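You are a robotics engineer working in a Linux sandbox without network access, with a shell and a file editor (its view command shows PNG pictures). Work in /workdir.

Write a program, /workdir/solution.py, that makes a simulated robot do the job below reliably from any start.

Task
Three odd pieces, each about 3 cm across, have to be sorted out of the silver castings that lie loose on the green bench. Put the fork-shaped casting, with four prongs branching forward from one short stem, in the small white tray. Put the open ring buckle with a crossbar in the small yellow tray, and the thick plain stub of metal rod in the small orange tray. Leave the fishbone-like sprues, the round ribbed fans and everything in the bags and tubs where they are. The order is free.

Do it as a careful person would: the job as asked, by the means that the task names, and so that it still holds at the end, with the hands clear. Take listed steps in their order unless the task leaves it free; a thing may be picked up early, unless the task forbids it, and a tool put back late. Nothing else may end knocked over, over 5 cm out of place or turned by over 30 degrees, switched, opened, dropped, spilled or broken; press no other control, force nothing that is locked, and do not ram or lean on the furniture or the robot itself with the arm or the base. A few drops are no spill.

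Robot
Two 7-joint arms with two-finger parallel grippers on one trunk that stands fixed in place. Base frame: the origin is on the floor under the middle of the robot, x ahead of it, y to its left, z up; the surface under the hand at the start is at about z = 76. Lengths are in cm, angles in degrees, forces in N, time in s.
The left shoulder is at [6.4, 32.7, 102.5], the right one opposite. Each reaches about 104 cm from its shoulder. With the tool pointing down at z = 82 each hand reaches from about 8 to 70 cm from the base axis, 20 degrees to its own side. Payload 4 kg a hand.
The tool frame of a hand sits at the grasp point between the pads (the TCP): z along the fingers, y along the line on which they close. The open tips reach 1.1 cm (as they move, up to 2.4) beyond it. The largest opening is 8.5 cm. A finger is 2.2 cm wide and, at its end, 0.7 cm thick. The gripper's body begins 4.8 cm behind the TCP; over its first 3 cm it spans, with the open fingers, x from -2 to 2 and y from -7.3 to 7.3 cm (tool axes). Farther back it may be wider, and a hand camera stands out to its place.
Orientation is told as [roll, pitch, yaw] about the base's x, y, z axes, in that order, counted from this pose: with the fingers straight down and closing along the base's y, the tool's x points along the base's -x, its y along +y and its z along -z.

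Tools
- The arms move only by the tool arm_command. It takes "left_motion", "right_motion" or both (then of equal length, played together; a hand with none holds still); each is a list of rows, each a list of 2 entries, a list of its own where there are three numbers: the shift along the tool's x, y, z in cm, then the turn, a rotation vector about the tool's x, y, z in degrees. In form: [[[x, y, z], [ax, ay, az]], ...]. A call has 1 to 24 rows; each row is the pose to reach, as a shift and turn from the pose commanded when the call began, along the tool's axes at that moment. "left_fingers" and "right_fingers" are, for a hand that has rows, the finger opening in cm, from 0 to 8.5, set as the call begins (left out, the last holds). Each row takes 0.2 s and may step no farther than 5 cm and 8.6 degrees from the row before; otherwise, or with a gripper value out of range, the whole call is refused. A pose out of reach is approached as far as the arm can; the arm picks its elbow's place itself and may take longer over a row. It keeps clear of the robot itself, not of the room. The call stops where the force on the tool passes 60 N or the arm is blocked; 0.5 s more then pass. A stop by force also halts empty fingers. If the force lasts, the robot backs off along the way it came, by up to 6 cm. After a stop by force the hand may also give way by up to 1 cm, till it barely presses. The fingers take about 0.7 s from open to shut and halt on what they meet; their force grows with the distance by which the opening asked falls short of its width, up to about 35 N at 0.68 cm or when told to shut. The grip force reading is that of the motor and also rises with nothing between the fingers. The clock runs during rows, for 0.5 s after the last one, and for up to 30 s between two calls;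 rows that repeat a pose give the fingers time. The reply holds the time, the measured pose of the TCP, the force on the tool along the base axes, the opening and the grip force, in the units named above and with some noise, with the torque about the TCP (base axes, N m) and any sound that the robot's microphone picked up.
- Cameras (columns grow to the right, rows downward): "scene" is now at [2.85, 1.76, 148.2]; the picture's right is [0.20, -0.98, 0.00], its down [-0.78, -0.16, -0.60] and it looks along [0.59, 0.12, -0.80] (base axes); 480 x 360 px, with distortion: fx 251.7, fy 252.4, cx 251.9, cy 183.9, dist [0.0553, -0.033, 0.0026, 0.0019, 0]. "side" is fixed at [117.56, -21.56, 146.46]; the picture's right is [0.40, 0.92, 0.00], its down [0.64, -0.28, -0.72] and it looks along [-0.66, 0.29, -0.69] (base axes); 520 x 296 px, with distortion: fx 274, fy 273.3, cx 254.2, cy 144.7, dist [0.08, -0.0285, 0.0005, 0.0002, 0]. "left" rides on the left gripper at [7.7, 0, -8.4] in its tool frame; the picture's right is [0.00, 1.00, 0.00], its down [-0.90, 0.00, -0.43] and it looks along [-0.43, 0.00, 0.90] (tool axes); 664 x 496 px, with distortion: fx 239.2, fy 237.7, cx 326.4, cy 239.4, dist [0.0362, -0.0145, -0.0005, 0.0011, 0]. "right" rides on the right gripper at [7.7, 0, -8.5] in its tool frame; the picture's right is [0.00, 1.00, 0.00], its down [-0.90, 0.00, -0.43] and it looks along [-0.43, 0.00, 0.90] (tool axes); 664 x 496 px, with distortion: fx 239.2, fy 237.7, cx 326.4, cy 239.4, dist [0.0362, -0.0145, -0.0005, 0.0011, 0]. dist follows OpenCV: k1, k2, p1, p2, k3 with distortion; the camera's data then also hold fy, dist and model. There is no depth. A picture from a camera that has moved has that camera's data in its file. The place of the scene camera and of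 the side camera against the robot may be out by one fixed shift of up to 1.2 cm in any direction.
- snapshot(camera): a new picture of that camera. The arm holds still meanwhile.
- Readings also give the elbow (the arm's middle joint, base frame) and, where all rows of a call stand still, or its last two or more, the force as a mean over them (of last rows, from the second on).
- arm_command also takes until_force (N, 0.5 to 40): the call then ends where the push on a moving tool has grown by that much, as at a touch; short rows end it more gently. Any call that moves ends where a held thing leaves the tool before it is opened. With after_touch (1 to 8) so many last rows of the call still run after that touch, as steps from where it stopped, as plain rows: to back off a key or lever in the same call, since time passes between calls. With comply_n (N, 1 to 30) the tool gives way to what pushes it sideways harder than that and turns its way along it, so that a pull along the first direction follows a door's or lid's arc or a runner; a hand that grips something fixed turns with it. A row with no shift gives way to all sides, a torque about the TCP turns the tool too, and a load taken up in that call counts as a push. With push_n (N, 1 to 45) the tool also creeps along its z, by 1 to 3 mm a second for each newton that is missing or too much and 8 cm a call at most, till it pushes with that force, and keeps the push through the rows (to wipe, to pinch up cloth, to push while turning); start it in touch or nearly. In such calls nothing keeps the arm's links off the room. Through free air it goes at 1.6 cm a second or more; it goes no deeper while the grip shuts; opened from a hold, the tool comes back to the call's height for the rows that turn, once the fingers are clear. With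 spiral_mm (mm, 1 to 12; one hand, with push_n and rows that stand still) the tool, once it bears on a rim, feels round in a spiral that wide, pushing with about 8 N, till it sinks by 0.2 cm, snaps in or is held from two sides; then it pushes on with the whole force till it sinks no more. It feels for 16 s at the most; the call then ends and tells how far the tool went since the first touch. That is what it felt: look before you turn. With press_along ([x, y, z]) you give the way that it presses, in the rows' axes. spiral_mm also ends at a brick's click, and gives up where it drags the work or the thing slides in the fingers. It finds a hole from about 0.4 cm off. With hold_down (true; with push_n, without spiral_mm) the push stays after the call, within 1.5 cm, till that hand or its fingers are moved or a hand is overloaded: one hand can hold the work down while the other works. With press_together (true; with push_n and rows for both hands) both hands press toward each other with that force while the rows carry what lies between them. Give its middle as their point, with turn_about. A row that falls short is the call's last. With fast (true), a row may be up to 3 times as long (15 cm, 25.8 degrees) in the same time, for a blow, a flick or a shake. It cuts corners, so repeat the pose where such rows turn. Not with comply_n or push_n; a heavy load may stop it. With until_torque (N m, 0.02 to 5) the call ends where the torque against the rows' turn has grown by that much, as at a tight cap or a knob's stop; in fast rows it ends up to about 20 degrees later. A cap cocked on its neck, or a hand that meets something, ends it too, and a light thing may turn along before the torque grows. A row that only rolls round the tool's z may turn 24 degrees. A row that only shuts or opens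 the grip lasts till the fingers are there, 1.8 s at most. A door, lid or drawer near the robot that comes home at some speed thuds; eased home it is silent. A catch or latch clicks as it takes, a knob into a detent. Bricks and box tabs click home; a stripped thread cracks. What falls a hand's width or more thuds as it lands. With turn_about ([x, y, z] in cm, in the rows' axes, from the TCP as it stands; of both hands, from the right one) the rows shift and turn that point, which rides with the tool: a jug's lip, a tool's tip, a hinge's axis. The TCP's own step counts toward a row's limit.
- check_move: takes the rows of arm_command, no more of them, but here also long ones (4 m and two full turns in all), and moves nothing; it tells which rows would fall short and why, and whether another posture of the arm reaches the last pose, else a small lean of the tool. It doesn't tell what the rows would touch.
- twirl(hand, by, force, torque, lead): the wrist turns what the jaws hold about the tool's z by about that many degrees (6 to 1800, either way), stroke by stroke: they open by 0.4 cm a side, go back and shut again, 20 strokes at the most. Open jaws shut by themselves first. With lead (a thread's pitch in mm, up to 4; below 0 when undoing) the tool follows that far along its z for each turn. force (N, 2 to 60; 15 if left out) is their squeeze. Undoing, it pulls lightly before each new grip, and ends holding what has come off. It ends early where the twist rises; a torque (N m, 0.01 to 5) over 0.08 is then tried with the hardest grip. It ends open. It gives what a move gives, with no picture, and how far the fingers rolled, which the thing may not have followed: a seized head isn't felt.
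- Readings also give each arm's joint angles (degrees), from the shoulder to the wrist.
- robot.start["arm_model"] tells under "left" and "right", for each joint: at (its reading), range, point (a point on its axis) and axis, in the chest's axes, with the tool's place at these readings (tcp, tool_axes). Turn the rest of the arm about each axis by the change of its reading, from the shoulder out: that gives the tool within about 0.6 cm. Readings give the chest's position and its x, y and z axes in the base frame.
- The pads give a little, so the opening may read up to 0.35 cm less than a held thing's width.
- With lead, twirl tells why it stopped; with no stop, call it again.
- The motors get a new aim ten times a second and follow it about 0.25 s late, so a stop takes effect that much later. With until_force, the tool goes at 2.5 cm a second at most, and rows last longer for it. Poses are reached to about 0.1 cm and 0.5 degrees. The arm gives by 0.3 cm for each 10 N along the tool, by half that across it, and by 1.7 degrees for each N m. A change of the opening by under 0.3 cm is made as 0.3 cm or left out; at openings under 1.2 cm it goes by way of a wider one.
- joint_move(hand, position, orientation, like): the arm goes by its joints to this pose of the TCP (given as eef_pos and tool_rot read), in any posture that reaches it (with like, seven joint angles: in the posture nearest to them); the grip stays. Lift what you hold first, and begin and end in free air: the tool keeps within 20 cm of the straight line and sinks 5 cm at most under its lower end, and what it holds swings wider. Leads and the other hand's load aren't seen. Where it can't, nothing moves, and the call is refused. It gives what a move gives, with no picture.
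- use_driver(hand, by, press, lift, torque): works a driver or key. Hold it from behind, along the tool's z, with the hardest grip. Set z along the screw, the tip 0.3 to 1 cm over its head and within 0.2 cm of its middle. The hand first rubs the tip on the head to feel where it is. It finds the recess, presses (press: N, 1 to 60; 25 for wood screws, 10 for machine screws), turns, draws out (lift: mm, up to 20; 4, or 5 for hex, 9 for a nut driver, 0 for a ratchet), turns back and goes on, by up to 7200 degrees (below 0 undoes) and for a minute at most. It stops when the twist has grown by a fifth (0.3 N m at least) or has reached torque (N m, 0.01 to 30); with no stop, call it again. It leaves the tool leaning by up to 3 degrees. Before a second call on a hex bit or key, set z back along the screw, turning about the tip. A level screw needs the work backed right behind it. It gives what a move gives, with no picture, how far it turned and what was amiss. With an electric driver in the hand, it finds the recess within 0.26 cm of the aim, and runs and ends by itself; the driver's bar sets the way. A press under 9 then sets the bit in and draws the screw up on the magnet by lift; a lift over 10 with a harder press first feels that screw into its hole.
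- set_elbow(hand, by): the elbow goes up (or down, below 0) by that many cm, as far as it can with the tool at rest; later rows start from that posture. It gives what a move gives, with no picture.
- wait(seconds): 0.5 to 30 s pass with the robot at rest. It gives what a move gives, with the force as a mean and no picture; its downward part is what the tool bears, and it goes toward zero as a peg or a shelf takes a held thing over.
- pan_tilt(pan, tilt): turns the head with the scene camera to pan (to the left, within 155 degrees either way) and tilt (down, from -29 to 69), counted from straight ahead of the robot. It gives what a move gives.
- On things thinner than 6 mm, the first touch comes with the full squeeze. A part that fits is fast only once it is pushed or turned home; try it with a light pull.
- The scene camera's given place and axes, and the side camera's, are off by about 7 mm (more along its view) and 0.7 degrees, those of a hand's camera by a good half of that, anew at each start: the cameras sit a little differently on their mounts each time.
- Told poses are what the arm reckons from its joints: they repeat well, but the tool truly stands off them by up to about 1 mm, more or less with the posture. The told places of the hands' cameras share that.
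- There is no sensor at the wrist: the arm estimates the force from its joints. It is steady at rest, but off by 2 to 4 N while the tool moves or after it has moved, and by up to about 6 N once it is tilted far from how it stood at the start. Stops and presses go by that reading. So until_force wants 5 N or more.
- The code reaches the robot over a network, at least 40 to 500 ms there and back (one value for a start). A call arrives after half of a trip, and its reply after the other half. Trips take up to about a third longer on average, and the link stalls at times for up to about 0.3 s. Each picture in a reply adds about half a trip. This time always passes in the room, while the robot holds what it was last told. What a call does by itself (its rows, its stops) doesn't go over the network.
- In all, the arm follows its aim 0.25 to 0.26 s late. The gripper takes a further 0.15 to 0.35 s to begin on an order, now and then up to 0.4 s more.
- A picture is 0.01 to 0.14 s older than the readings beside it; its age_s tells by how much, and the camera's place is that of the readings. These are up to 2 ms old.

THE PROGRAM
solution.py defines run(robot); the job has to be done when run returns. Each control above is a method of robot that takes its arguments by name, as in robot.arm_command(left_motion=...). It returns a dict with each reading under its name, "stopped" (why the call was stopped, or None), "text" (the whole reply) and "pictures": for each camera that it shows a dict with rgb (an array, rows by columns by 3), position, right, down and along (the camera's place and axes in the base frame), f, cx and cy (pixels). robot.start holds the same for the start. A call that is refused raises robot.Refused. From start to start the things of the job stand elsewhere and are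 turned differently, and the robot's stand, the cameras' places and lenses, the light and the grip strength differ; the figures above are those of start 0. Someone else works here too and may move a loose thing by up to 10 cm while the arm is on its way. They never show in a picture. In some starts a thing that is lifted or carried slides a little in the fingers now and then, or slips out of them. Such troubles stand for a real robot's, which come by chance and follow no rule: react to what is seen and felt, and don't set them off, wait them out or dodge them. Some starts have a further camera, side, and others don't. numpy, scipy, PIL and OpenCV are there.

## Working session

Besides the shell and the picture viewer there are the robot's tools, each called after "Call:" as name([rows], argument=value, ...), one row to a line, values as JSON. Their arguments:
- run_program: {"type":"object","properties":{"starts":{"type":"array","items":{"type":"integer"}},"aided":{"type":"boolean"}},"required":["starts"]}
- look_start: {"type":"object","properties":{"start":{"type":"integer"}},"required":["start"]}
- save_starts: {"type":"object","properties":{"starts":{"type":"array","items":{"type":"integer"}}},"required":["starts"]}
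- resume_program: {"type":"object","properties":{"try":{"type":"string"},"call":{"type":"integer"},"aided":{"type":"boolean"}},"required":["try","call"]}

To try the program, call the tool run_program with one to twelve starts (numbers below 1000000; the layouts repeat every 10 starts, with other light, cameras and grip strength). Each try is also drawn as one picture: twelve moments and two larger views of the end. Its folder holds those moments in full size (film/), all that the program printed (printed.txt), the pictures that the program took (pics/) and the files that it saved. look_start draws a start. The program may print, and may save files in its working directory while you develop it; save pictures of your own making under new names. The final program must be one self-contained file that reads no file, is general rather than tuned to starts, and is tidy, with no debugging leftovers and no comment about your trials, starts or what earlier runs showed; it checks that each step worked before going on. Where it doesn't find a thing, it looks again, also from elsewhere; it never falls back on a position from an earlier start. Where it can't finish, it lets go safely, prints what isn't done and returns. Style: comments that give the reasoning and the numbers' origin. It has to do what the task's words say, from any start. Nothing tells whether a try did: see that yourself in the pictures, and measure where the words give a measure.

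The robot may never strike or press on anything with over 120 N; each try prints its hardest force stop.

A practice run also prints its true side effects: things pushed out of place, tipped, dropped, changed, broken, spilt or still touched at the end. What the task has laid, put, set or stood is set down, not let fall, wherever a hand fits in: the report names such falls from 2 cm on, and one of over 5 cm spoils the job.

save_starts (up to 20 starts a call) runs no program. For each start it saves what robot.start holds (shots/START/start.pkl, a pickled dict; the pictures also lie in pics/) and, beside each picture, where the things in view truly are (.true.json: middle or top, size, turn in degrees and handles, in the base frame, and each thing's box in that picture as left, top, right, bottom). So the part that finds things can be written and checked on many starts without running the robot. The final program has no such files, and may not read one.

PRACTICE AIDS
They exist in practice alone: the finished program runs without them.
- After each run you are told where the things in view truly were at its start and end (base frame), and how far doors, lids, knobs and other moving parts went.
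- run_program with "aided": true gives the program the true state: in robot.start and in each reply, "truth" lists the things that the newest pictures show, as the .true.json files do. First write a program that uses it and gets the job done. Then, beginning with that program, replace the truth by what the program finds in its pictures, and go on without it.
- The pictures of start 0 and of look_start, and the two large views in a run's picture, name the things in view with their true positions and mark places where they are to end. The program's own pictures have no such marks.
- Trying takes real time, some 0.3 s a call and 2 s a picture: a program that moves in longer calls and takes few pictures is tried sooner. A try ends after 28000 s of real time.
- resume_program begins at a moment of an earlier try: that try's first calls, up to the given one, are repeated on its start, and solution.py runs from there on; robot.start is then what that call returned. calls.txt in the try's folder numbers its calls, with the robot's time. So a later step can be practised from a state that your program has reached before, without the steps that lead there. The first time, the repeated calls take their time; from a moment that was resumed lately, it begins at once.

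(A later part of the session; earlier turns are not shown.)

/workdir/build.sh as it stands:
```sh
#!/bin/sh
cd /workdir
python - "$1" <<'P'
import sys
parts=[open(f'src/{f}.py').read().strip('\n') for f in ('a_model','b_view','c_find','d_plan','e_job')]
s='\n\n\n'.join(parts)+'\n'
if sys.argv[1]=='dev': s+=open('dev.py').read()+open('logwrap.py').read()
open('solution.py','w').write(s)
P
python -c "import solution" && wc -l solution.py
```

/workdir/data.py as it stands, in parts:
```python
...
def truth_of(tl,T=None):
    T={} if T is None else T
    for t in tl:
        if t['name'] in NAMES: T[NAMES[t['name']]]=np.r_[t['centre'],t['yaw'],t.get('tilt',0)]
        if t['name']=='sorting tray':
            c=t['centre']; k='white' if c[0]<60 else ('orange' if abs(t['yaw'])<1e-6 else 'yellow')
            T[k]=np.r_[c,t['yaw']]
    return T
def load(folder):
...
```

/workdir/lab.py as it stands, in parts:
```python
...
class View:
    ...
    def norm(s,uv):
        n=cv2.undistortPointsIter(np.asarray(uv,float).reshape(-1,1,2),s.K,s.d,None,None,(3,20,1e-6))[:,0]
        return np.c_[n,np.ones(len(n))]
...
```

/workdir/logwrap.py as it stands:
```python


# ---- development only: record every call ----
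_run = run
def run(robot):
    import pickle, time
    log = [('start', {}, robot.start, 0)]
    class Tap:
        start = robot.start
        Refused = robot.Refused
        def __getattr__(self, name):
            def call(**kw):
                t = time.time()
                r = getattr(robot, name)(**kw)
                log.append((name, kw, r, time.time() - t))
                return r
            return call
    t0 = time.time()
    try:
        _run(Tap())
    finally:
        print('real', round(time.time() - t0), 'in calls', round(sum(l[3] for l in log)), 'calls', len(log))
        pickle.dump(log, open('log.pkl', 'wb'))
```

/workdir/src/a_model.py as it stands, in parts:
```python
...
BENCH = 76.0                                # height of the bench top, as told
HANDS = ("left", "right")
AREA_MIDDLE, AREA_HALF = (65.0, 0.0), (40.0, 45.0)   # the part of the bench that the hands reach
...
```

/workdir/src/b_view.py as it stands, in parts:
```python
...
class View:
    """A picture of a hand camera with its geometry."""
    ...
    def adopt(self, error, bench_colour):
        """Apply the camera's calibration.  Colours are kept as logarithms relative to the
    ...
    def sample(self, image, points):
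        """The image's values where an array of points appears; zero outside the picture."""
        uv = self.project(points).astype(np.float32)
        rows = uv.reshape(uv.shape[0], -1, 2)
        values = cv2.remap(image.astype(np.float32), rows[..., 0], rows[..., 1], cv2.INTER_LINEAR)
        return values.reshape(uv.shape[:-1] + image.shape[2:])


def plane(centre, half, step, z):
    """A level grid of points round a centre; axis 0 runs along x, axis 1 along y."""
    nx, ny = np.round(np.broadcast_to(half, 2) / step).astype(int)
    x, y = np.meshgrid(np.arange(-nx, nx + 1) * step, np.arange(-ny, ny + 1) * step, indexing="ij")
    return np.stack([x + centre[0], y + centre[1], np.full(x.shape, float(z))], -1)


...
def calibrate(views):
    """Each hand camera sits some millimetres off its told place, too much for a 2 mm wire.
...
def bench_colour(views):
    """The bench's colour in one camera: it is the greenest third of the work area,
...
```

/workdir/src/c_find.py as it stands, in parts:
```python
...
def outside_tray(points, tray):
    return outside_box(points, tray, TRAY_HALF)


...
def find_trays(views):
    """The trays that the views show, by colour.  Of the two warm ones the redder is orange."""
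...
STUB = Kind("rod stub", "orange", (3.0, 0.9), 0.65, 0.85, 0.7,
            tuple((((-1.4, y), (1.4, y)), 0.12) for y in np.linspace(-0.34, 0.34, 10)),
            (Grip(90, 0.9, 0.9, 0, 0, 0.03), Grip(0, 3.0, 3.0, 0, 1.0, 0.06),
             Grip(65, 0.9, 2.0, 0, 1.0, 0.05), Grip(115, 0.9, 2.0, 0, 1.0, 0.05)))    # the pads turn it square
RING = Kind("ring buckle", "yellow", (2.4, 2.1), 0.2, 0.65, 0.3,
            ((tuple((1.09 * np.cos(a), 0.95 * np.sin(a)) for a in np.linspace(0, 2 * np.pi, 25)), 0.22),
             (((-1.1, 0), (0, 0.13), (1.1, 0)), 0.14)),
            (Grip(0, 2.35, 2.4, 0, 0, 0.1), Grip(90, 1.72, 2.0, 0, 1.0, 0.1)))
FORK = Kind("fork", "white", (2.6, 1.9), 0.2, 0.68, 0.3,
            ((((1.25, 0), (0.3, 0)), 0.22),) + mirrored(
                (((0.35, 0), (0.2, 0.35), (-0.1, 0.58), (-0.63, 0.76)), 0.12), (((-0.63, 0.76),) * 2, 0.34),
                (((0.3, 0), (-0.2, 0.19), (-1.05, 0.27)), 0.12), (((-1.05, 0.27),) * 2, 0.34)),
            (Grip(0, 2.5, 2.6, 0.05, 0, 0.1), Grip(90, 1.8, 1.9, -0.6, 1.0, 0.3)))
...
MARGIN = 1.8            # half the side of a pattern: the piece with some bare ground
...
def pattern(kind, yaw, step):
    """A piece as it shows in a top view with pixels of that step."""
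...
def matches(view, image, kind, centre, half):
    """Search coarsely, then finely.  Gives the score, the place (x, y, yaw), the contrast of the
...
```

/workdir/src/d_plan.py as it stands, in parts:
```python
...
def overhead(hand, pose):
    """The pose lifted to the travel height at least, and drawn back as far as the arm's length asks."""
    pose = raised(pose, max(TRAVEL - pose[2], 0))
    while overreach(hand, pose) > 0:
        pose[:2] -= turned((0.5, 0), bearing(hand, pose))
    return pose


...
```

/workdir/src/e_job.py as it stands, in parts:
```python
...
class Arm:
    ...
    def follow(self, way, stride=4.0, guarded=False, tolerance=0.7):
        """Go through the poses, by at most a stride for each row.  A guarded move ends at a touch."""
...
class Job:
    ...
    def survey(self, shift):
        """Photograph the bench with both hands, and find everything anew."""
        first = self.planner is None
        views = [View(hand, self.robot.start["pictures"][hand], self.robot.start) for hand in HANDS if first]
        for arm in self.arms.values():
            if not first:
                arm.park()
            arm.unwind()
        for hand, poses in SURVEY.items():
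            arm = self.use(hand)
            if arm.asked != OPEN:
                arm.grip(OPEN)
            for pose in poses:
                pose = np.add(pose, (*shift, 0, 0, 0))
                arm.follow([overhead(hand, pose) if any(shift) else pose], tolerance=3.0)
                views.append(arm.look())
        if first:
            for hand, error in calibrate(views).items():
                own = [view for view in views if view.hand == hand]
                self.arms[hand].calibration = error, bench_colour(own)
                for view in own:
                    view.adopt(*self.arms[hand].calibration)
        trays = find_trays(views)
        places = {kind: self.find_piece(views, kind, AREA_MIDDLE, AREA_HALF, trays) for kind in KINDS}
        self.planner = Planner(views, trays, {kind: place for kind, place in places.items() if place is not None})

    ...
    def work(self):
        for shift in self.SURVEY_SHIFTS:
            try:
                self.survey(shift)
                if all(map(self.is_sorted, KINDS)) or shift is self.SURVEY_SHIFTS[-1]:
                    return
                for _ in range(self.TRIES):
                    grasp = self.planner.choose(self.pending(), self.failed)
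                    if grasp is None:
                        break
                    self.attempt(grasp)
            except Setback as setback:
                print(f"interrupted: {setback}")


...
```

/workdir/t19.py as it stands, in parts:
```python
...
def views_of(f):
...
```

```bash
cd /workdir && python - <<'P'
p='src/e_job.py'; s=open(p).read()
s=s.replace('''                pose = np.add(pose, (*shift, 0, 0, 0))
                arm.follow([overhead(hand, pose) if any(shift) else pose], tolerance=3.0)
''','''                arm.follow([overhead(hand, np.add(pose, (*shift, 0.0, 0, 0)))], tolerance=3.0)
''').replace('shift is self.SURVEY_SHIFTS[-1]','shift == self.SURVEY_SHIFTS[-1]')
open(p,'w').write(s)
P
./build.sh dev && time python t18.py
```

```text
1052 solution.py
runs/006_start20
  stub 0.5s 0.5s left turn 115 [ 75.3  13.6  78.2 -63.    4. ] cost 4.2 crowd 3.0 | set [ 81.6  -8.3  79.1 -39.   30. ] 4.0 crowd 2.4 | carry 0.8 crowd 0.0 next [('l', 90, 6, 9.1), ('l', 90, -6, 10.7)]
  ring 0.3s 0.2s left turn 0 [74.6  3.2 78.2 -4.   8. ] cost 0.8 crowd 0.0 | set [81.3  6.6 79.   8.  20. ] 3.4 crowd 2.0 | carry 0.3 crowd 0.0 next [('r', 0, 14, 4.9), ('r', 90, 32, 9.4)]
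  fork 0.7s 0.6s left turn 0 [ 72.4  15.   78.1 -98.    0. ] cost 5.8 crowd 5.6 | set [  46.7   22.5   78.6 -134.     0. ] 0.1 crowd 0.0 | carry 3.8 crowd 0.8 next [('l', 0, 0, 8.3), ('r', 0, 34, 9.8)]
runs/006_start21
  stub 0.7s 0.5s left turn 90 [ 73.6  13.2  78.3 -84.    4. ] cost 1.6 crowd 1.5 | set [ 76.8  -7.7  79.  -24.   20. ] 2.1 crowd 0.7 | carry 0.7 crowd 0.0 next [('l', 115, 0, 4.2), ('l', 65, -6, 6.2)]
  ring 0.4s 0.5s left turn 0 [69.7  5.  78.1 84.   0. ] cost 0.0 crowd 0.0 | set [80.4  6.  78.8  0.  16. ] 3.3 crowd 2.2 | carry 4.3 crowd 1.6 next [('l', 0, 0, 3.3), ('r', 0, 10, 3.6)]
  fork 0.6s 0.9s right turn 90 [70.4 -8.2 78.1 11.   0. ] cost 3.0 crowd 2.0 | set [40.8 20.7 78.6 -1.   0. ] 0.3 crowd 0.2 | carry 5.3 crowd 0.3 next [('l', 90, 34, 15.1), ('r', 0, 0, 32.8)]
runs/006_start22
  stub 1.2s 0.2s right turn 90 [ 63.8 -13.2  78.3 109.  -10. ] cost 0.8 crowd 0.5 | set [ 73.9 -17.6  78.8 109.  -10. ] 0.0 crowd 0.0 | carry 1.8 crowd 0.5 next [('r', 90, 10, 1.1), ('r', 115, 0, 1.4)]
  ring 0.5s 0.1s right turn 0 [68.6 -1.5 78.1 24.   2. ] cost 1.7 crowd 1.5 | set [75.7 -4.1 78.7 24.   8. ] 0.3 crowd 0.0 | carry 1.8 crowd 0.2 next [('l', 0, 2, 2.5), ('l', 0, -2, 3.2)]
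  fork 0.7s 0.6s left turn 0 [64.4  0.3 78.1 -2.   0. ] cost 0.1 crowd 0.1 | set [ 36.8  12.3  78.6 -26.    0. ] 0.1 crowd 0.0 | carry 5.3 crowd 0.4 next [('r', 0, 0, 0.2), ('l', 90, 0, 2.0)]
runs/006_start23
  stub 0.8s 0.3s right turn 90 [ 70.3   0.4  78.3 -19.    4. ] cost 0.1 crowd 0.0 | set [ 78.4 -13.   78.8  -7.   10. ] 0.3 crowd 0.0 | carry 0.9 crowd 0.0 next [('r', 90, -4, 0.6), ('r', 115, 4, 1.4)]
  ring 0.4s 0.5s right turn 0 [ 69.5  -4.1  78.1 -81.    0. ] cost 0.0 crowd 0.0 | set [80.1  1.  78.9  3.  22. ] 3.7 crowd 2.3 | carry 1.8 crowd 0.4 next [('r', 0, 0, 3.8), ('l', 0, 8, 3.8)]
  fork 0.5s 0.7s left turn 90 [ 72.6   9.6  78.1 -79.    0. ] cost 1.6 crowd 0.3 | set [ 42.5  18.2  78.6 -91.    0. ] 0.0 crowd 0.0 | carry 4.2 crowd 0.5 next [('l', 90, 0, 4.7), ('l', 0, 2, 6.7)]
runs/006_start24
  stub 0.7s 0.5s right turn 90 [ 73.5 -10.8  78.2 -64.    0. ] cost 0.1 crowd 0.1 | set [ 82.1 -18.3  78.9   8.   12. ] 1.3 crowd 0.0 | carry 0.8 crowd 0.1 next [('r', 90, 0, 1.5), ('r', 115, 8, 2.7)]
  ring 0.3s 0.4s right turn 90 [ 74.4 -18.2  78.2 -28.    4. ] cost 2.6 crowd 1.2 | set [ 84.2  -2.8  79.  -16.   32. ] 3.4 crowd 1.7 | carry 0.8 crowd 0.0 next [('l', 90, 28, 6.6), ('r', 0, 0, 7.9)]
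  fork 0.6s 0.5s right turn 0 [75.3  3.  78.3 86.  30. ] cost 4.4 crowd 1.4 | set [46.9  7.8 78.8 74.  30. ] 0.0 crowd 0.1 | carry 2.7 crowd 0.3 next [('l', 90, 8, 5.1), ('l', 0, 36, 7.5)]
runs/006_start25
  stub 0.8s 0.6s right turn 90 [ 67.3  -3.5  78.3 -92.   10. ] cost 1.1 crowd 0.8 | set [ 78.6 -18.   78.8   4.   10. ] 0.4 crowd 0.0 | carry 2.0 crowd 0.5 next [('r', 115, 10, 1.8), ('r', 90, -4, 2.2)]
  ring 0.4s 0.2s right turn 0 [ 69.7 -12.   78.1  -0.    0. ] cost 0.9 crowd 0.6 | set [77.7 -3.  78.8 -0.  14. ] 1.1 crowd 0.2 | carry 1.8 crowd 0.2 next [('l', 0, 18, 2.8), ('r', 90, 0, 2.9)]
  fork 0.7s 0.4s left turn 0 [ 67.7   5.   78.1 -97.    0. ] cost 1.6 crowd 1.6 | set [ 42.   13.3  78.6 -49.    0. ] 0.2 crowd 0.0 | carry 6.0 crowd 1.4 next [('r', 0, -10, 1.9), ('l', 0, 0, 3.4)]
runs/006_start26
  stub 1.2s 0.3s right turn 90 [63.1 -1.2 78.2 90.   0. ] cost 0.0 crowd 0.0 | set [ 74.  -13.2  78.6 102.    0. ] 0.0 crowd 0.0 | carry 2.0 crowd 0.5 next [('r', 90, 0, 0.4), ('r', 0, 0, 1.4)]
  ring 0.4s 0.3s right turn 0 [ 68.7  -5.8  78.1 -54.    2. ] cost 2.0 crowd 1.8 | set [73.8  3.4 78.8  6.  12. ] 1.3 crowd 0.6 | carry 2.0 crowd 0.2 next [('r', 0, -2, 3.6), ('l', 0, 6, 3.8)]
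  fork 0.5s 0.3s left turn 90 [  63.1    5.    78.1 -161.     0. ] cost 1.0 crowd 0.0 | set [  43.5   16.1   78.6 -113.     0. ] 1.0 crowd 0.4 | carry 5.7 crowd 1.3 next [('r', 90, 0, 2.0), ('l', 90, 0, 2.0)]
runs/006_start27
  stub 1.2s 0.7s right turn 0 [62.7  0.  78.  -6.   0. ] cost 1.0 crowd 0.0 | set [ 73.8 -13.   78.6 102.    0. ] 0.4 crowd 0.0 | carry 2.3 crowd 0.1 next [('r', 90, -4, 2.0), ('r', 90, 4, 2.2)]
  ring 0.6s 0.3s left turn 0 [ 67.2   8.6  78.1 -21.    0. ] cost 2.7 crowd 2.7 | set [ 73.7   0.6  78.8 -81.   14. ] 1.1 crowd 0.2 | carry 1.8 crowd 0.2 next [('l', 90, 0, 4.1), ('r', 90, 10, 4.5)]
  fork 0.7s 0.4s left turn 0 [ 63.6   9.7  78.1 -71.    0. ] cost 6.6 crowd 5.6 | set [ 42.8  15.1  78.6 -83.    0. ] 0.4 crowd 0.0 | carry 4.0 crowd 0.5 next [('r', 0, -6, 7.4), ('l', 0, 0, 9.7)]
runs/006_start28
  stub 0.3s 0.4s right turn 65 [79.1  8.6 78.4 63.  32. ] cost 4.7 crowd 2.1 | set [ 83.7 -12.6  78.9  63.   32. ] 3.1 crowd 4.5 | carry 3.2 crowd 1.0 next [('l', 115, 18, 9.9), ('r', 0, 32, 20.1)]
  ring 0.1s 0.2s left turn 0 [ 84.7   9.5  78.4 -38.   24. ] cost 12.7 crowd 10.3 | set [82.4 -2.  78.9 -2.  28. ] 4.3 crowd 3.2 | carry 1.4 crowd 0.4 next [('r', 90, 40, 17.9)]
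  fork 0.4s 0.4s right turn 0 [ 73.4  -2.2  78.2 -19.    8. ] cost 0.8 crowd 0.0 | set [48.  15.2 78.7 -7.   8. ] 0.0 crowd 0.0 | carry 4.2 crowd 0.3 next [('l', 0, 10, 1.0), ('r', 90, -10, 4.1)]
runs/006_start29
  stub 0.5s 0.5s right turn 90 [77.9  6.8 78.4  4.  24. ] cost 3.1 crowd 2.4 | set [ 83.6 -12.8  78.9 -20.   24. ] 2.1 crowd 2.0 | carry 2.1 crowd 0.5 next [('l', 90, 18, 6.9), ('l', 65, 18, 7.2)]
  ring 0.2s 0.2s right turn 0 [ 73.2   0.3  78.3 -13.   10. ] cost 1.0 crowd 0.0 | set [85.2  1.  79.1 -1.  34. ] 3.1 crowd 1.8 | carry 0.4 crowd 0.0 next [('l', 0, 8, 4.1), ('r', 90, 12, 5.8)]
  fork 0.3s 0.5s left turn 0 [ 76.4   9.3  78.2 -43.    8. ] cost 7.9 crowd 7.1 | set [ 47.   14.2  78.7 -31.    8. ] 0.0 crowd 0.0 | carry 4.5 crowd 0.3 next [('l', 90, 32, 20.1), ('r', 90, 32, 20.1)]
real	0m56.970s
user	0m54.661s
sys	0m2.797s
```

Call:
run_program(starts=[30,33,37,38], aided=true)

```text
start 30: the program ran to its end; ended at 387 s after 194 calls; force stops 0; side effects: none; picture: runs/009_start30/film.png
truly, at the start (base frame, cm): four-prong sprue middle [72.4, 15.4, 76.2], turned 174.0 degrees; sorting tray middle [47.0, 22.7, 77.6], turned 114.0 degrees; runner stub middle [75.5, 13.5, 76.3], turned -87.0 degrees; sorting tray middle [84.0, -8.0, 77.6], turned 0.0 degrees; ring buckle middle [74.3, 3.2, 76.2], turned -94.0 degrees; sorting tray middle [84.4, 6.9, 77.6], turned -174.0 degrees; short hoop sprue middle [50.8, -16.5, 77.4], turned -51.0 degrees; hoop sprue middle [49.5, -18.4, 76.5], turned -126.0 degrees; hoop sprue middle [52.6, -16.3, 76.7], turned -39.0 degrees; hoop sprue middle [50.7, -14.1, 77.1], turned -97.0 degrees; hoop sprue middle [53.3, -12.6, 77.7], turned -30.0 degrees; hoop sprue middle [53.5,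 -18.7, 76.5], turned -14.0 degrees; short hoop sprue middle [48.3, -17.7, 76.2], turned -120.0 degrees; long stud sprue middle [51.7, -11.2, 77.7], turned -162.0 degrees; long stud sprue middle [50.7, -14.2, 76.5], turned 111.0 degrees; long stud sprue middle [57.7, -17.0, 76.9], turned 74.0 degrees
truly, at the end (base frame, cm): four-prong sprue middle [47.1, 22.5, 76.4], turned 137.0 degrees; sorting tray middle [47.0, 22.7, 77.6], turned 114.0 degrees; runner stub middle [82.5, -8.0, 76.6], turned -28.0 degrees; sorting tray middle [84.0, -8.0, 77.6], turned 0.0 degrees; ring buckle middle [85.6, 5.6, 76.4], turned -71.0 degrees; sorting tray middle [85.2, 7.0, 77.6], turned -173.0 degrees; stud sprue middle [46.4, -36.5, 76.9], turned 62.0 degrees; stud sprue middle [46.4, -37.5, 76.6], turned -78.0 degrees; stud sprue middle [46.2, -37.3, 76.2], turned 123.0 degrees; stud sprue middle [45.1, -33.7, 76.9], turned -114.0 degrees; stud sprue middle [45.1, -34.4, 76.6], turned -78.0 degrees; stud sprue middle [45.7, -34.2, 76.2], turned -64.0 degrees; flat plastic pouch middle [49.1, -35.3, 76.9]; large fan pendant middle [55.9, 46.9, 78.8], turned -92.0 degrees; stud sprue middle [51.7, -35.8, 77.2], turned 160.0 degrees; large fan pendant middle [56.1, 46.8, 78.4], turned 160.0 degrees
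  survey w[ 47.   22.5 114. ] y[84.5  6.8  6. ] o[84.  -8.2  0. ] rod [75.5 13.3 92. ] ring[ 74.3   3.1 264. ] fork[ 72.5  15.3 174. ]
  t46 ring buckle left turn 0 [ 74.3   3.1 264. ] [-6.  8.]
ring buckle: stopped in row 4 (left hand): the held thing left the tool; the commanded pose is now the measured one
  t99 fork left turn 0 [ 72.5  15.5 172. ] [-98.   0.]
fork: set down in the white tray
  t137 rod stub left turn 90 [75.5 13.6 92. ] [-88.   8.]
rod stub: set down in the orange tray
  t166 ring buckle left turn 0 [ 76.1   5.2 135. ] [45. 40.]
ring buckle: stopped in row 5 (left hand): the force on the tool changed by as much as was asked; the commanded pose now lies on the row's line, as far along as the tool got
  t185 ring buckle right turn 0 [ 76.1   5.2 135. ] [45. 28.]
ring buckle: stopped in row 5 (right hand): the force on the tool changed by as much as was asked; the commanded pose now lies on the row's line, as far along as the tool got
  t210 ring buckle left turn 90 [ 76.   5. 135.] [-45.  22.]
ring buckle: stopped in row 5 (left hand): the force on the tool changed by as much as was asked; the commanded pose now lies on the row's line, as far along as the tool got
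  t236 ring buckle left turn 90 [ 76.1   5.2 135. ] [-45.  40.]
ring buckle: stopped in row 5 (left hand): the force on the tool changed by as much as was asked; the commanded pose now lies on the row's line, as far along as the tool got
  t254 ring buckle left turn 0 [ 76.1   5.2 135. ] [45. 40.]
ring buckle: the fingers closed on nothing
  t278 ring buckle left turn 0 [ 76.5   5.5 135. ] [45. 38.]
ring buckle: stopped in row 5 (left hand): the force on the tool changed by as much as was asked; the commanded pose now lies on the row's line, as far along as the tool got
  t298 ring buckle left turn 90 [ 76.5   5.5 137. ] [-43.  40.]
ring buckle: set down in the yellow tray
  survey w[ 47.   22.5 114. ] y[85.2  6.8  6. ] o[84.  -8.2  0. ] rod [ 82.5  -8.2 152. ] ring[ 86.    5.5 111. ] fork[ 47.1  22.5 139. ]
rod stub: is in the orange tray
ring buckle: is in the yellow tray
fork: is in the white tray
real 1089 in calls 979 calls 195

start 33: the program ran to its end; ended at 416 s after 172 calls; force stops 0; side effects: none; picture: runs/009_start33/film.png
truly, at the start (base frame, cm): four-prong sprue middle [72.5, 9.2, 76.2], turned -79.0 degrees; sorting tray middle [42.3, 17.8, 77.6], turned 11.0 degrees; runner stub middle [70.6, 0.2, 76.3], turned -18.0 degrees; sorting tray middle [79.0, -13.0, 77.6], turned 0.0 degrees; ring buckle middle [69.6, -4.3, 76.2], turned -171.0 degrees; sorting tray middle [81.0, 1.0, 77.6], turned -90.0 degrees; large fan pendant middle [58.4, 28.5, 79.1], turned -88.0 degrees; large fan pendant middle [50.8, 33.2, 78.0], turned 80.0 degrees; large fan pendant middle [50.9, 33.3, 77.7], turned -128.0 degrees; large fan pendant middle [58.8, 28.7, 78.7], turned 63.0 degrees; large fan pendant middle [50.9, 33.1,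 77.3], turned -91.0 degrees; large fan pendant middle [58.5, 28.9, 78.4], turned 41.0 degrees; short hoop sprue middle [45.8, -21.5, 77.4], turned -51.0 degrees; hoop sprue middle [48.3, -17.6, 77.7], turned -30.0 degrees; large fan pendant middle [58.2, 28.6, 78.0], turned 131.0 degrees; large fan pendant middle [50.9, 33.0, 76.9], turned 47.0 degrees
truly, at the end (base frame, cm): four-prong sprue middle [72.5, 9.2, 76.2], turned -79.0 degrees; sorting tray middle [42.3, 17.8, 77.6], turned 11.0 degrees; runner stub middle [77.5, -14.0, 76.6], turned -39.0 degrees; sorting tray middle [79.0, -13.0, 77.6], turned 0.0 degrees; ring buckle middle [81.0, 1.0, 76.4], turned -86.0 degrees; sorting tray middle [81.0, 1.0, 77.6], turned -90.0 degrees; stud sprue middle [41.4, -41.5, 76.9], turned 62.0 degrees; stud sprue middle [41.4, -42.5, 76.6], turned -78.0 degrees; stud sprue middle [40.1, -38.7, 76.9], turned -114.0 degrees; stud sprue middle [40.1, -39.4, 76.6], turned -78.0 degrees; stud sprue middle [41.2, -42.3, 76.2], turned 123.0 degrees; flat plastic pouch middle [44.1, -40.3, 76.9]; stud sprue middle [40.7, -39.2, 76.2], turned -64.0 degrees; stud sprue middle [46.7, -40.8, 77.2], turned 160.0 degrees; stud sprue middle [45.9, -38.2, 77.2], turned 25.0 degrees; stud sprue middle [46.2, -39.4, 76.8], turned -136.0 degrees
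  survey w[42.2 17.8 12. ] y[81.  1. 90.] o[ 79. -13.   0.] rod [ 70.6   0.2 161. ] ring[ 69.7  -4.3 189. ]
  t47 rod stub right turn 90 [ 70.6   0.2 161. ] [-19.   4.]
rod stub: the fingers closed on nothing
  t103 ring buckle left turn 0 [ 69.6  -4.3 189. ] [-81.  10.]
ring buckle: set down in the yellow tray
  t143 rod stub left turn 90 [ 68.4   6.1 129. ] [-51.  -2.]
rod stub: set down in the orange tray
  survey w[42.2 17.8  9. ] y[81.  1. 90.] o[ 79. -13.   0.] rod [ 77.6 -14.1 141. ] ring[ 81.3   1.  276. ]
  survey w[42.2 17.8 12. ] y[81.  1. 90.] o[ 79. -13.   0.] rod [ 77.5 -14.2 141. ] ring[ 81.3   0.8 274. ]
  survey w[42.2 17.8  9. ] y[81.  1. 90.] o[ 79. -13.   0.] rod [ 77.6 -14.2 141. ] ring[ 81.2   1.  270. ]
  survey w[42.2 17.8 12. ] y[81.  1. 90.] o[ 79. -13.   0.] rod [ 77.6 -14.1 141. ] ring[ 81.3   1.1 274. ]
rod stub: is in the orange tray
ring buckle: is in the yellow tray
fork: NOT DONE, is not seen in the white tray
real 811 in calls 679 calls 173

start 37: the program ran to its end; ended at 270 s after 105 calls; force stops 0; side effects: none; picture: runs/009_start37/film.png
truly, at the start (base frame, cm): four-prong sprue middle [63.4, 10.4, 76.2], turned -161.0 degrees; sorting tray middle [41.2, 15.9, 77.6], turned -6.0 degrees; runner stub middle [62.8, 0.0, 76.3], turned 83.0 degrees; sorting tray middle [74.0, -13.0, 77.6], turned 0.0 degrees; ring buckle middle [67.2, 8.7, 76.2], turned 69.0 degrees; sorting tray middle [73.8, 0.0, 77.6], turned 169.0 degrees; hoop sprue middle [43.3, -17.6, 77.7], turned -30.0 degrees; long stud sprue middle [41.7, -16.2, 77.7], turned -162.0 degrees; short hoop sprue middle [40.8, -21.5, 77.4], turned -51.0 degrees; hoop sprue middle [40.7, -19.1, 77.1], turned -97.0 degrees; stud sprue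 middle [47.2, -13.9, 77.6], turned 101.0 degrees; bud sprue middle [45.4, -17.5, 76.9], turned 92.0 degrees; hoop sprue middle [42.6, -21.3, 76.7], turned -39.0 degrees; hoop sprue middle [43.3, -15.9, 76.6], turned 112.0 degrees; short hoop sprue middle [38.7, -18.1, 76.6], turned 12.0 degrees; long stud sprue middle [40.7, -19.2, 76.5], turned 111.0 degrees
truly, at the end (base frame, cm): sorting tray middle [41.2, 15.9, 77.6], turned -5.0 degrees; runner stub middle [74.1, -13.3, 76.6], turned -168.0 degrees; sorting tray middle [74.0, -13.0, 77.6], turned 0.0 degrees; ring buckle middle [80.4, 0.0, 76.4], turned 82.0 degrees; sorting tray middle [80.3, 0.2, 77.6], turned 166.0 degrees; stud sprue middle [36.4, -41.5, 76.9], turned 62.0 degrees; stud sprue middle [36.4, -42.5, 76.6], turned -78.0 degrees; large fan pendant middle [45.9, 42.0, 78.8], turned -92.0 degrees; stud sprue middle [35.1, -38.7, 76.9], turned -114.0 degrees; flat plastic pouch middle [39.1, -40.3, 76.9]; stud sprue middle [36.2, -42.3, 76.2], turned 123.0 degrees; stud sprue middle [35.1, -39.4, 76.6], turned -78.0 degrees; stud sprue middle [41.7, -40.8, 77.2], turned 160.0 degrees; large fan pendant middle [46.1, 41.8, 78.4], turned 160.0 degrees; stud sprue middle [40.9, -38.2, 77.2], turned 25.0 degrees; large fan pendant middle [46.0, 41.9, 78.0], turned -9.0 degrees
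  survey w[ 41.2  15.8 174. ] y[ 73.8  -0.2 168. ] o[ 74.  -13.2   0. ] rod [62.8 -0.1 82. ] ring[67.3  8.7 69. ] fork[ 63.5  10.3 199. ]
  t51 rod stub right turn 0 [62.8 -0.1 82. ] [-8.  0.]
rod stub: set down in the orange tray
  t119 ring buckle left turn 0 [67.3  8.7 69. ] [-21.   2.]
ring buckle: set down in the yellow tray
  t162 fork left turn 0 [ 63.5  10.3 199. ] [-71.   0.]
fork: set down in the white tray
  survey w[ 41.2  15.8 174. ] y[ 80.2   0.  165. ] o[ 74.  -13.2   0. ] rod [ 74.3 -13.6  11. ] ring[80.6 -0.1 81. ] fork[ 41.5  15.5 282. ]
rod stub: is in the orange tray
ring buckle: is in the yellow tray
fork: is in the white tray
real 762 in calls 684 calls 106

start 38: the program ran to its end; ended at 403 s after 158 calls; force stops 0; side effects: none; picture: runs/009_start38/film.png
truly, at the start (base frame, cm): four-prong sprue middle [73.1, -2.2, 76.2], turned -108.0 degrees; sorting tray middle [47.7, 15.3, 77.6], turned -84.0 degrees; runner stub middle [79.5, 9.3, 76.3], turned -92.0 degrees; sorting tray middle [84.0, -13.0, 77.6], turned 0.0 degrees; ring buckle middle [84.9, 9.5, 76.2], turned 55.0 degrees; sorting tray middle [85.9, -1.9, 77.6], turned -176.0 degrees; large fan pendant middle [63.4, 28.5, 79.1], turned -88.0 degrees; large fan pendant middle [55.8, 33.2, 78.0], turned 80.0 degrees; large fan pendant middle [63.8, 28.7, 78.7], turned 63.0 degrees; large fan pendant middle [55.9, 33.3, 77.7], turned -128.0 degrees; large fan pendant middle [63.5, 28.9, 78.4], turned 41.0 degrees; long stud sprue middle [51.7, -16.2, 77.7], turned -162.0 degrees; large fan pendant middle [63.2, 28.6, 78.0], turned 131.0 degrees; bud sprue middle [45.1, -12.3, 76.5], turned 31.0 degrees; large fan pendant middle [55.9, 33.1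, 77.3], turned -91.0 degrees; short hoop sprue middle [48.1, -12.4, 76.8], turned -175.0 degrees
truly, at the end (base frame, cm): four-prong sprue middle [73.1, -2.2, 76.2], turned -108.0 degrees; sorting tray middle [47.7, 15.3, 77.6], turned -84.0 degrees; runner stub middle [83.7, -12.0, 76.6], turned -117.0 degrees; sorting tray middle [84.0, -13.0, 77.6], turned 0.0 degrees; ring buckle middle [84.2, -2.0, 76.4], turned 80.0 degrees; sorting tray middle [85.9, -1.9, 77.6], turned -176.0 degrees; stud sprue middle [46.4, -41.5, 76.9], turned 62.0 degrees; stud sprue middle [45.1, -38.7, 76.9], turned -114.0 degrees; stud sprue middle [46.4, -42.5, 76.6], turned -78.0 degrees; stud sprue middle [45.1, -39.4, 76.6], turned -78.0 degrees; stud sprue middle [46.2, -42.3, 76.2], turned 123.0 degrees; stud sprue middle [45.7, -39.2, 76.2], turned -64.0 degrees; flat plastic pouch middle [49.1, -40.3, 76.9]; stud sprue middle [50.9, -38.2, 77.2], turned 25.0 degrees; stud sprue middle [51.7, -40.8, 77.2], turned 160.0 degrees; stud sprue middle [51.2, -39.4, 76.8], turned -136.0 degrees
  survey w[47.8 15.2 96. ] y[85.8 -2.   0. ] o[ 83.8 -13.    0. ] rod [79.5  9.3 88. ] ring[85.   9.7 54. ]
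  t51 rod stub right turn 65 [79.5  9.3 88. ] [63. 32.]
rod stub: set down in the orange tray
  t117 ring buckle left turn 0 [85.   9.7 54. ] [-36.  24.]
ring buckle: set down in the yellow tray
  survey w[47.8 15.5 96. ] y[85.8 -1.8  0. ] o[ 83.8 -13.    0. ] rod [ 83.7 -12.   62. ] ring[84.4 -2.  81. ]
  survey w[47.8 15.5 96. ] y[85.8 -1.8  0. ] o[ 83.8 -12.8   0. ] rod [ 83.8 -12.   62. ] ring[84.4 -2.  77. ]
  survey w[47.8 15.5 96. ] y[85.8 -2.   0. ] o[ 84. -13.   0.] rod [ 83.8 -12.   62. ] ring[84.4 -1.9 84. ]
  survey w[47.8 15.5 96. ] y[85.8 -2.   0. ] o[ 83.8 -13.    0. ] rod [ 83.8 -12.   62. ] ring[84.5 -1.9 79. ]
rod stub: is in the orange tray
ring buckle: is in the yellow tray
fork: NOT DONE, is not seen in the white tray
real 950 in calls 839 calls 159
```

```bash
cd /workdir && cat t19.py && cat data.py && cat > t22.py <<'P'
import sys,pickle
exec(open('t19.py').read().split("if __name__")[0])
P
ls runs/009_start33 runs/009_start33/pics | head -40
```

```text
import time,pickle,sys
for f in('a_model','b_view','c_find','d_plan'): exec(open(f'src/{f}.py').read())
from data import *
def views_of(f):
    L=pickle.load(open(f+'/log.pkl','rb')); V={}; last={h:L[0][2] for h in HANDS}; TT={}
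    S=[View(h,L[0][2]['pictures'][h],L[0][2]) for h in HANDS]
    for i,(n,kw,r,t) in enumerate(L[1:],1):
        if n=='snapshot': h=kw['camera']; V[i]=View(h,r['pictures'][h],last[h]); TT[i]=truth_of(r.get('truth',[]))
        elif 'time_s' in r: last={h:r for h in HANDS}
    S+=list(V.values())[:10]
    for h,e in calibrate(S).items():
        c=bench_colour([v for v in S if v.hand==h])
        for v in S[:2]+list(V.values()):
            if v.hand==h: v.adopt(e,c)
    return S,V,TT
if __name__=='__main__':
    np.set_printoptions(suppress=True,linewidth=220,precision=2)
    for f in ('runs/007_start3','runs/007_start28'):
        S,V,TT=views_of(f)
        for i,v in V.items():
            if 'white' in TT[i] and v.tool[0][2]<85 and np.linalg.norm(v.tool[0][:2]-TT[i]['white'][:2])<4:
                tr=TT[i]['white'][[0,1,3]]; g=plane(tr,10,.25,BENCH+RIM); c=v.sample(v.clear,g)>.99; e=outside_tray(g,tr); t=v.sample(v.tone,g)
                for nm,m in(('in',c&(e<-.2)),('out',c&(e>.3)&(e<1.5))):
                    print(f[-3:],i,nm,'g',np.percentile(t[m][:,1],[5,50,95]),'r-g',np.percentile(t[m]@[1,-1,0],[5,50,95]),'b-g',np.percentile(t[m]@[0,-1,1],[5,50,95]))
import pickle,glob,numpy as np
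NAMES={'four-prong sprue':'fork','ring buckle':'ring','runner stub':'stub'}
def truth_of(tl,T=None):
    T={} if T is None else T
    for t in tl:
        if t['name'] in NAMES: T[NAMES[t['name']]]=np.r_[t['centre'],t['yaw'],t.get('tilt',0)]
        if t['name']=='sorting tray':
            c=t['centre']; k='white' if c[0]<60 else ('orange' if abs(t['yaw'])<1e-6 else 'yellow')
            T[k]=np.r_[c,t['yaw']]
    return T
def load(folder):
    L=pickle.load(open(folder+'/log.pkl','rb')); out=[]; T={}; last=L[0][2]
    for h in('left','right'): out.append((h,last['pictures'][h],last))
    truth_of(last.get('truth',[]),T)
    for n,kw,r,t in L[1:]:
        if n=='snapshot':
            h=kw['camera']; out.append((h,r['pictures'][h],last)); truth_of(r.get('truth',[]),T)
        elif 'time_s' in r: last=r
    return out,T,L
def survey_views(f,G,n=None):
    CAL=pickle.load(open('cal.pkl','rb'))
    P,T,L=load(f); V=[G['View'](*p) for p in P][:n or (11 if '006' in f else 9)]
    if '004' in f: T=truth_of(L[0][2]['truth'])
    for h in ('left','right'):
        W=[v for v in V if v.hand==h]; c=G['bench_colour'](W)
        for v in W: v.adopt(CAL[f][h],c)
    return V,T
SETS=[f'runs/006_start{s}' for s in range(20,30)]+['runs/004_start0','runs/004_start3']
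runs/009_start33:
calls.txt
film
film.png
log.pkl
pics
printed.txt
solution.py

runs/009_start33/pics:
000_left.json
000_left.png
000_right.json
000_right.png
000_scene.json
000_scene.png
000_side.json
000_side.png
006_right.json
006_right.png
008_right.json
008_right.png
011_right.json
011_right.png
013_right.json
013_right.png
015_right.json
015_right.png
020_left.json
020_left.png
022_left.json
022_left.png
025_left.json
025_left.png
027_left.json
027_left.png
030_left.json
030_left.png
037_right.json
037_right.png
```

```bash
cd /workdir && cat > t22.py <<'P'
import sys,pickle
exec(open('t19.py').read().split("if __name__")[0])
np.set_printoptions(suppress=True,linewidth=220,precision=2)
rows=[]
for f in ('runs/009_start33','runs/009_start38','runs/009_start30','runs/009_start37'):
    S,V,TT=views_of(f)
    L=pickle.load(open(f+'/log.pkl','rb')); T=truth_of(L[0][2]['truth']); p=T['fork']; print(f,p)
    ims=[]
    for v in S:
        g=plane(p,2.4,.03,BENCH+.2); im=v.sample(v.rgb,g).astype(np.uint8); ims.append(im)
        m=list(matches(v,v.rgb.min(axis=2),FORK,p,1.0))
        print('  ',v.hand,v.position,[(round(float(a),2),b,round(float(c),2),round(float(d),2)) for a,b,c,d in m])
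    ims.append(cv2.cvtColor(cv2.copyMakeBorder(pattern(FORK,int(p[3])%360,.03).astype(np.uint8),20,20,20,20,0),cv2.COLOR_GRAY2RGB))
    rows.append(np.hstack([ims[k] for k in (1,2,4,5,6,7,11,12)]))
cv2.imwrite('view/m.png',np.vstack(rows)[...,::-1])
P
python t22.py
```

```text
runs/009_start33 [ 72.5   9.2  76.2 -79.    0. ]
   left [ 40.4   26.05 113.96] []
   right [ 41.29 -23.14 114.51] [(0.72, array([ 72.43,   9.09, 281.  ]), 0.08, 0.93)]
   right [ 55.2    5.81 108.63] [(0.9, array([ 72.5 ,   9.27, 281.  ]), 0.11, 0.99)]
   right [ 47.16   1.64 108.23] [(0.86, array([ 72.61,   9.24, 281.  ]), 0.11, 0.98)]
   right [ 69.33 -12.28 108.1 ] [(0.85, array([ 72.54,   9.28, 281.  ]), 0.13, 0.99)]
   right [ 82.69  -2.24 108.56] []
   right [ 79.8  -30.4  109.43] [(0.83, array([ 72.5,   9.5, 281. ]), 0.1, 0.98)]
   left [ 51.75  -2.39 111.24] [(0.85, array([ 72.8,   9.2, 281. ]), 0.13, 0.99)]
   left [ 45.02  19.85 110.5 ] []
   left [ 47.49  41.27 113.52] []
   left [ 76.14  47.73 108.73] []
   left [ 71.07  10.05 108.61] [(0.91, array([ 72.57,   9.39, 281.  ]), 0.17, 0.99)]
runs/009_start38 [  73.1   -2.2   76.2 -108.     0. ]
   left [ 42.87  19.85 112.44] []
   right [ 35.63 -16.06 113.76] [(0.75, array([ 73.1 ,  -2.31, 251.  ]), 0.04, 0.93)]
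   right [ 55.03   5.29 107.68] [(0.88, array([ 73.02,  -2.16, 251.  ]), 0.06, 0.99)]
   right [ 47.51   2.07 106.9 ] [(0.89, array([ 73.14,  -2.16, 253.  ]), 0.08, 0.99)]
   right [ 69.41 -11.95 107.14] [(0.89, array([ 73.1 ,  -2.05, 251.  ]), 0.12, 0.99)]
   right [ 83.05  -1.91 107.51] [(0.93, array([ 72.99,  -2.01, 251.  ]), 0.19, 0.99)]
   right [ 79.79 -30.16 108.2 ] [(0.87, array([ 72.95,  -1.9 , 251.  ]), 0.11, 0.98)]
   left [ 51.99  -2.69 111.  ] [(0.88, array([ 73.29,  -2.2 , 251.  ]), 0.08, 0.99)]
   left [ 45.44  19.98 110.37] [(0.88, array([ 73.06,  -2.01, 253.  ]), 0.11, 0.99)]
   left [ 47.55  40.78 113.31] []
   left [ 76.5   47.63 108.62] [(0.84, array([ 73.1 ,  -1.71, 251.  ]), 0.05, 0.98)]
   left [ 71.51   9.91 108.28] [(0.91, array([ 73.14,  -1.97, 251.  ]), 0.1, 0.99)]
runs/009_start30 [ 72.4  15.4  76.2 174.    0. ]
   left [ 40.73  24.11 108.92] [(0.8, array([ 72.48,  15.06, 174.  ]), 0.19, 0.94)]
   right [ 42.71 -19.64 109.4 ] [(0.74, array([ 72.25,  15.21, 170.  ]), 0.22, 0.94)]
   right [ 55.39   5.54 108.62] [(0.93, array([ 72.44,  15.33, 172.  ]), 0.27, 1.0)]
   right [ 47.39   1.56 107.86] [(0.86, array([ 72.55,  15.18, 172.  ]), 0.24, 0.99)]
   right [ 69.42 -12.75 107.87] [(0.87, array([ 72.44,  15.29, 172.  ]), 0.26, 0.98)]
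   right [ 82.85  -2.47 108.51] []
   right [ 80.15 -30.72 109.09] [(0.82, array([ 72.29,  15.51, 171.  ]), 0.3, 0.94)]
   left [ 52.42  -2.55 110.6 ] [(0.88, array([ 72.66,  15.18, 174.  ]), 0.27, 0.99)]
   left [ 45.52  20.45 109.82] [(0.88, array([ 72.62,  15.33, 174.  ]), 0.22, 0.97)]
   left [ 48.03  41.29 112.8 ] []
   left [ 77.02  47.57 108.35] [(0.55, array([ 72.4 ,  15.14, 176.  ]), 0.02, 0.0)]
   left [ 71.62  10.52 107.54] [(0.95, array([ 72.48,  15.48, 174.  ]), 0.3, 1.0)]
runs/009_start37 [  63.4   10.4   76.2 -161.     0. ]
   left [ 33.14  21.88 119.5 ] []
   right [ 34.45 -18.23 119.21] [(0.85, array([ 63.51,  10.51, 197.  ]), 0.23, 0.96)]
   right [ 55.43   5.4  108.28] [(0.94, array([ 63.51,  10.36, 199.  ]), 0.24, 1.0)]
   right [ 47.25   1.67 107.5 ] [(0.93, array([ 63.44,  10.21, 197.  ]), 0.26, 0.99)]
   right [ 69.34 -12.44 107.72] [(0.94, array([ 63.43,  10.32, 197.  ]), 0.33, 1.0)]
   right [ 82.88  -2.14 108.11] []
   right [ 79.84 -30.72 108.82] [(0.91, array([ 63.51,  10.36, 197.  ]), 0.33, 0.98)]
   left [ 51.74  -2.39 110.42] [(0.83, array([ 63.7 ,  10.36, 197.  ]), 0.2, 0.96)]
   left [ 45.17  19.76 109.92] []
   left [ 47.28  40.92 112.97] []
   left [ 76.27  47.28 108.29] []
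   left [ 71.08   9.76 107.92] [(0.87, array([ 63.4 ,  10.59, 199.  ]), 0.22, 0.95)]
```

View /workdir/view/m.png

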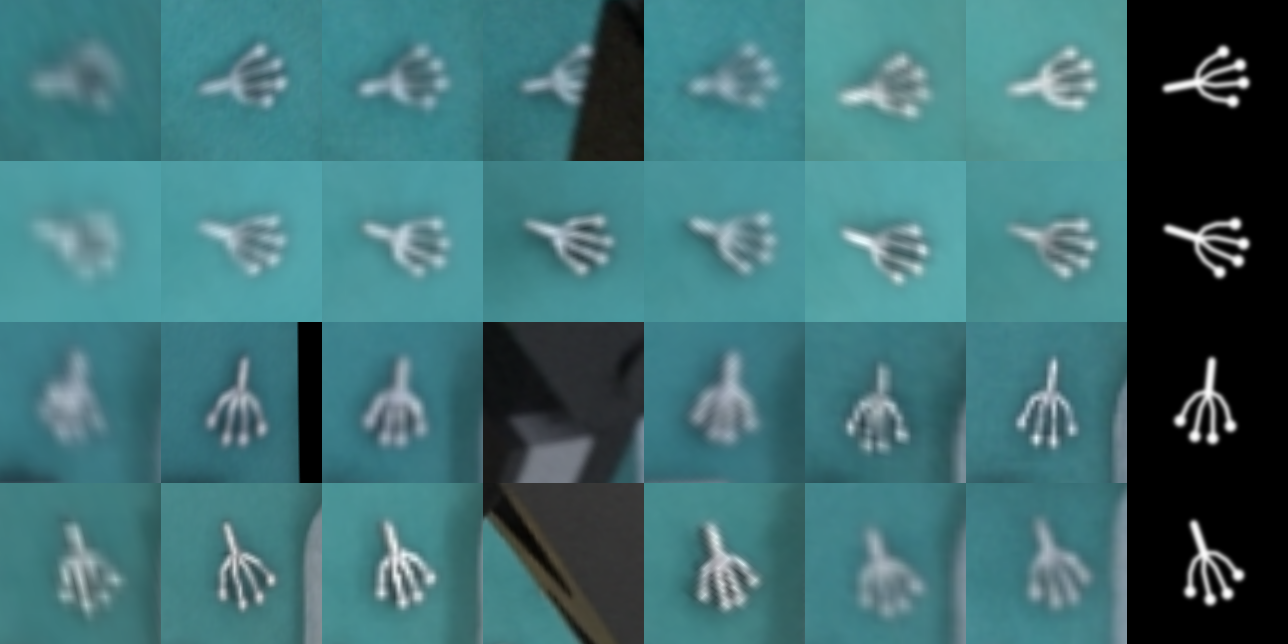

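```bash
cd /workdir && cat > cache.py <<'P'
"""first-survey views of all recorded runs, cached"""
import pickle,os,glob,sys
for f in('a_model','b_view','c_find','d_plan'): exec(open(f'/workdir/src/{f}.py').read())
from data import *
def all_views(f):
    """-> survey views, {call: view}, {call: truth so far}, start truth"""
    L=pickle.load(open(f+'/log.pkl','rb')); V={}; last=L[0][2]; TT={}; T=truth_of(L[0][2].get('truth',[]))
    S=[View(h,L[0][2]['pictures'][h],L[0][2]) for h in HANDS]
    for i,(n,kw,r,t) in enumerate(L[1:],1):
        if n=='snapshot':
            h=kw['camera']
            if h in HANDS: V[i]=View(h,r['pictures'][h],last); TT[i]=truth_of(r.get('truth',[]))
        elif 'time_s' in r: last=r
    n=9 if '006' in f else 7 if '004' in f else 10
    S+=list(V.values())[:n]
    for i in list(V)[:n][::-1]:
        if '004' not in f: T={**TT[i],**T}
    if not os.path.exists(f+'/cal.pkl'): pickle.dump(calibrate(S),open(f+'/cal.pkl','wb'))
    for h,e in pickle.load(open(f+'/cal.pkl','rb')).items():
        c=bench_colour([v for v in S if v.hand==h])
        for v in S[:2]+list(V.values()):
            if v.hand==h: v.adopt(e,c)
    return S,V,TT,T
RUNS=[f for f in sorted(glob.glob('runs/*')) if os.path.exists(f+'/log.pkl') and (int(f[5:8]) in(6,7) or int(f[5:8])>=9)]
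K={'stub':STUB,'ring':RING,'fork':FORK}
np.set_printoptions(suppress=True,linewidth=220,precision=2)
P
cat > t23.py <<'P'
exec(open('cache.py').read())
from multiprocessing import Pool
def one(f):
    cv2.setNumThreads(1)
    S,V,TT,T=all_views(f); out=[]; trays=find_trays(S)
    for vi,v in enumerate(S):
        sil=v.rgb.min(axis=2); ls=np.log(sil+4.)
        for n,k in K.items():
            for sc,p,c,b in matches(v,sil,k,AREA_MIDDLE,AREA_HALF):
                g,d=plane(p,MARGIN,.04,BENCH+k.top),pattern(k,int(p[2])%360,.04); cl=v.sample(v.clear,g)>.99; t=v.sample(ls,g)
                c2=t[cl&(d>170)].mean()-t[cl&(d<.1)].mean()
                alone=b>.3 or any(outside_tray(p,tr)<-.8 for tr in trays.values())
                out.append((f,vi,n,np.linalg.norm(p[:2]-T[n][:2])<.8,sc,c,c2,b,alone,*p))
    return out
with Pool(2) as P: R=sum(P.map(one,RUNS),[])
pickle.dump(R,open('t23.pkl','wb'))
P
time OMP_NUM_THREADS=1 python t23.py && python - <<'P'
import pickle,numpy as np
np.set_printoptions(suppress=True,linewidth=220,precision=2)
R=pickle.load(open('/workdir/t23.pkl','rb'))
for n,least in (('stub',.85),('ring',.65),('fork',.68)):
    t=np.array([r[4:8] for r in R if r[2]==n and r[3] and r[4]>least]); print(n,len(t),'true pct 0,2,10,50\n',np.percentile(t,[0,2,10,50],axis=0))
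    F=[r for r in R if r[2]==n and not r[3] and r[8] and r[4]>least-.03]
    print(' false',len(F))
    for r in sorted(F,key=lambda r:-r[6])[:14]: print('  ',r[0][5:],r[1],np.array(r[4:8]),np.array(r[9:]))
P
```

```text
stub 125 true pct 0,2,10,50
 [[0.86 0.09 0.52 0.72]
 [0.9  0.17 0.66 0.88]
 [0.95 0.28 0.78 0.93]
 [0.97 0.4  0.96 0.99]]
 false 42
   006_start29 10 [0.85 0.65 1.14 0.82] [101.75 -14.97  92.  ]
   006_start28 10 [0.85 0.66 1.12 0.78] [101.56 -15.08  94.  ]
   007_start28 11 [0.83 0.71 1.11 0.65] [102.01 -15.38  92.  ]
   009_start30 2 [0.89 0.58 1.1  0.95] [45.69 16.39  0.  ]
   009_start38 3 [0.87 0.55 1.   0.89] [ 77.15 -39.79  94.  ]
   007_start28 3 [0.91 0.56 1.   0.95] [ 77.15 -38.93  96.  ]
   006_start24 10 [0.88 0.44 0.96 0.92] [101.56 -20.97  94.  ]
   009_start37 0 [0.89 0.49 0.93 0.92] [ 39.84 -33.34 150.  ]
   007_start28 0 [0.84 0.4  0.78 0.87] [98.07 27.86 90.  ]
   006_start25 5 [0.82 0.48 0.74 0.47] [101.9   -1.16  56.  ]
   006_start28 7 [0.84 0.41 0.71 0.63] [ 73.7 -27.3  -6. ]
   009_start37 6 [0.85 0.29 0.7  0.59] [51.8   1.27 51.  ]
   006_start29 7 [0.82 0.38 0.68 0.62] [ 74.16 -27.34  -6.  ]
   006_start20 8 [0.85 0.23 0.68 0.85] [60.24  8.48 39.  ]
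ring 130 true pct 0,2,10,50
 [[0.66 0.02 0.3  0.56]
 [0.67 0.03 0.38 0.74]
 [0.76 0.1  0.49 0.87]
 [0.92 0.23 0.74 0.95]]
 false 0
fork 130 true pct 0,2,10,50
 [[0.68 0.04 0.14 0.  ]
 [0.72 0.06 0.37 0.91]
 [0.77 0.1  0.58 0.94]
 [0.88 0.18 0.7  0.99]]
 false 9
   006_start28 10 [0.7  0.59 0.95 0.93] [ 50.19 -34.31 208.  ]
   007_start28 11 [0.7  0.58 0.93 0.79] [ 50.07 -34.5  210.  ]
   007_start3 10 [0.68 0.46 0.91 0.69] [ 64.85 -18.27 270.  ]
   006_start27 7 [0.66 0.41 0.87 0.89] [ 71.49 -28.6  192.  ]
   006_start22 10 [0.67 0.4  0.87 0.95] [ 71.79 -33.9  188.  ]
   006_start24 10 [0.67 0.42 0.86 0.96] [ 81.73 -33.86 184.  ]
   009_start33 10 [0.67 0.4  0.84 0.75] [ 64.66 -18.22 268.  ]
   006_start22 9 [0.67 0.39 0.69 0.31] [ 52.1   -6.64 283.  ]
   006_start25 10 [0.67 0.18 0.59 0.88] [55.81 -1.61  4.  ]
real	3m37.452s
user	6m51.051s
sys	0m16.381s
```

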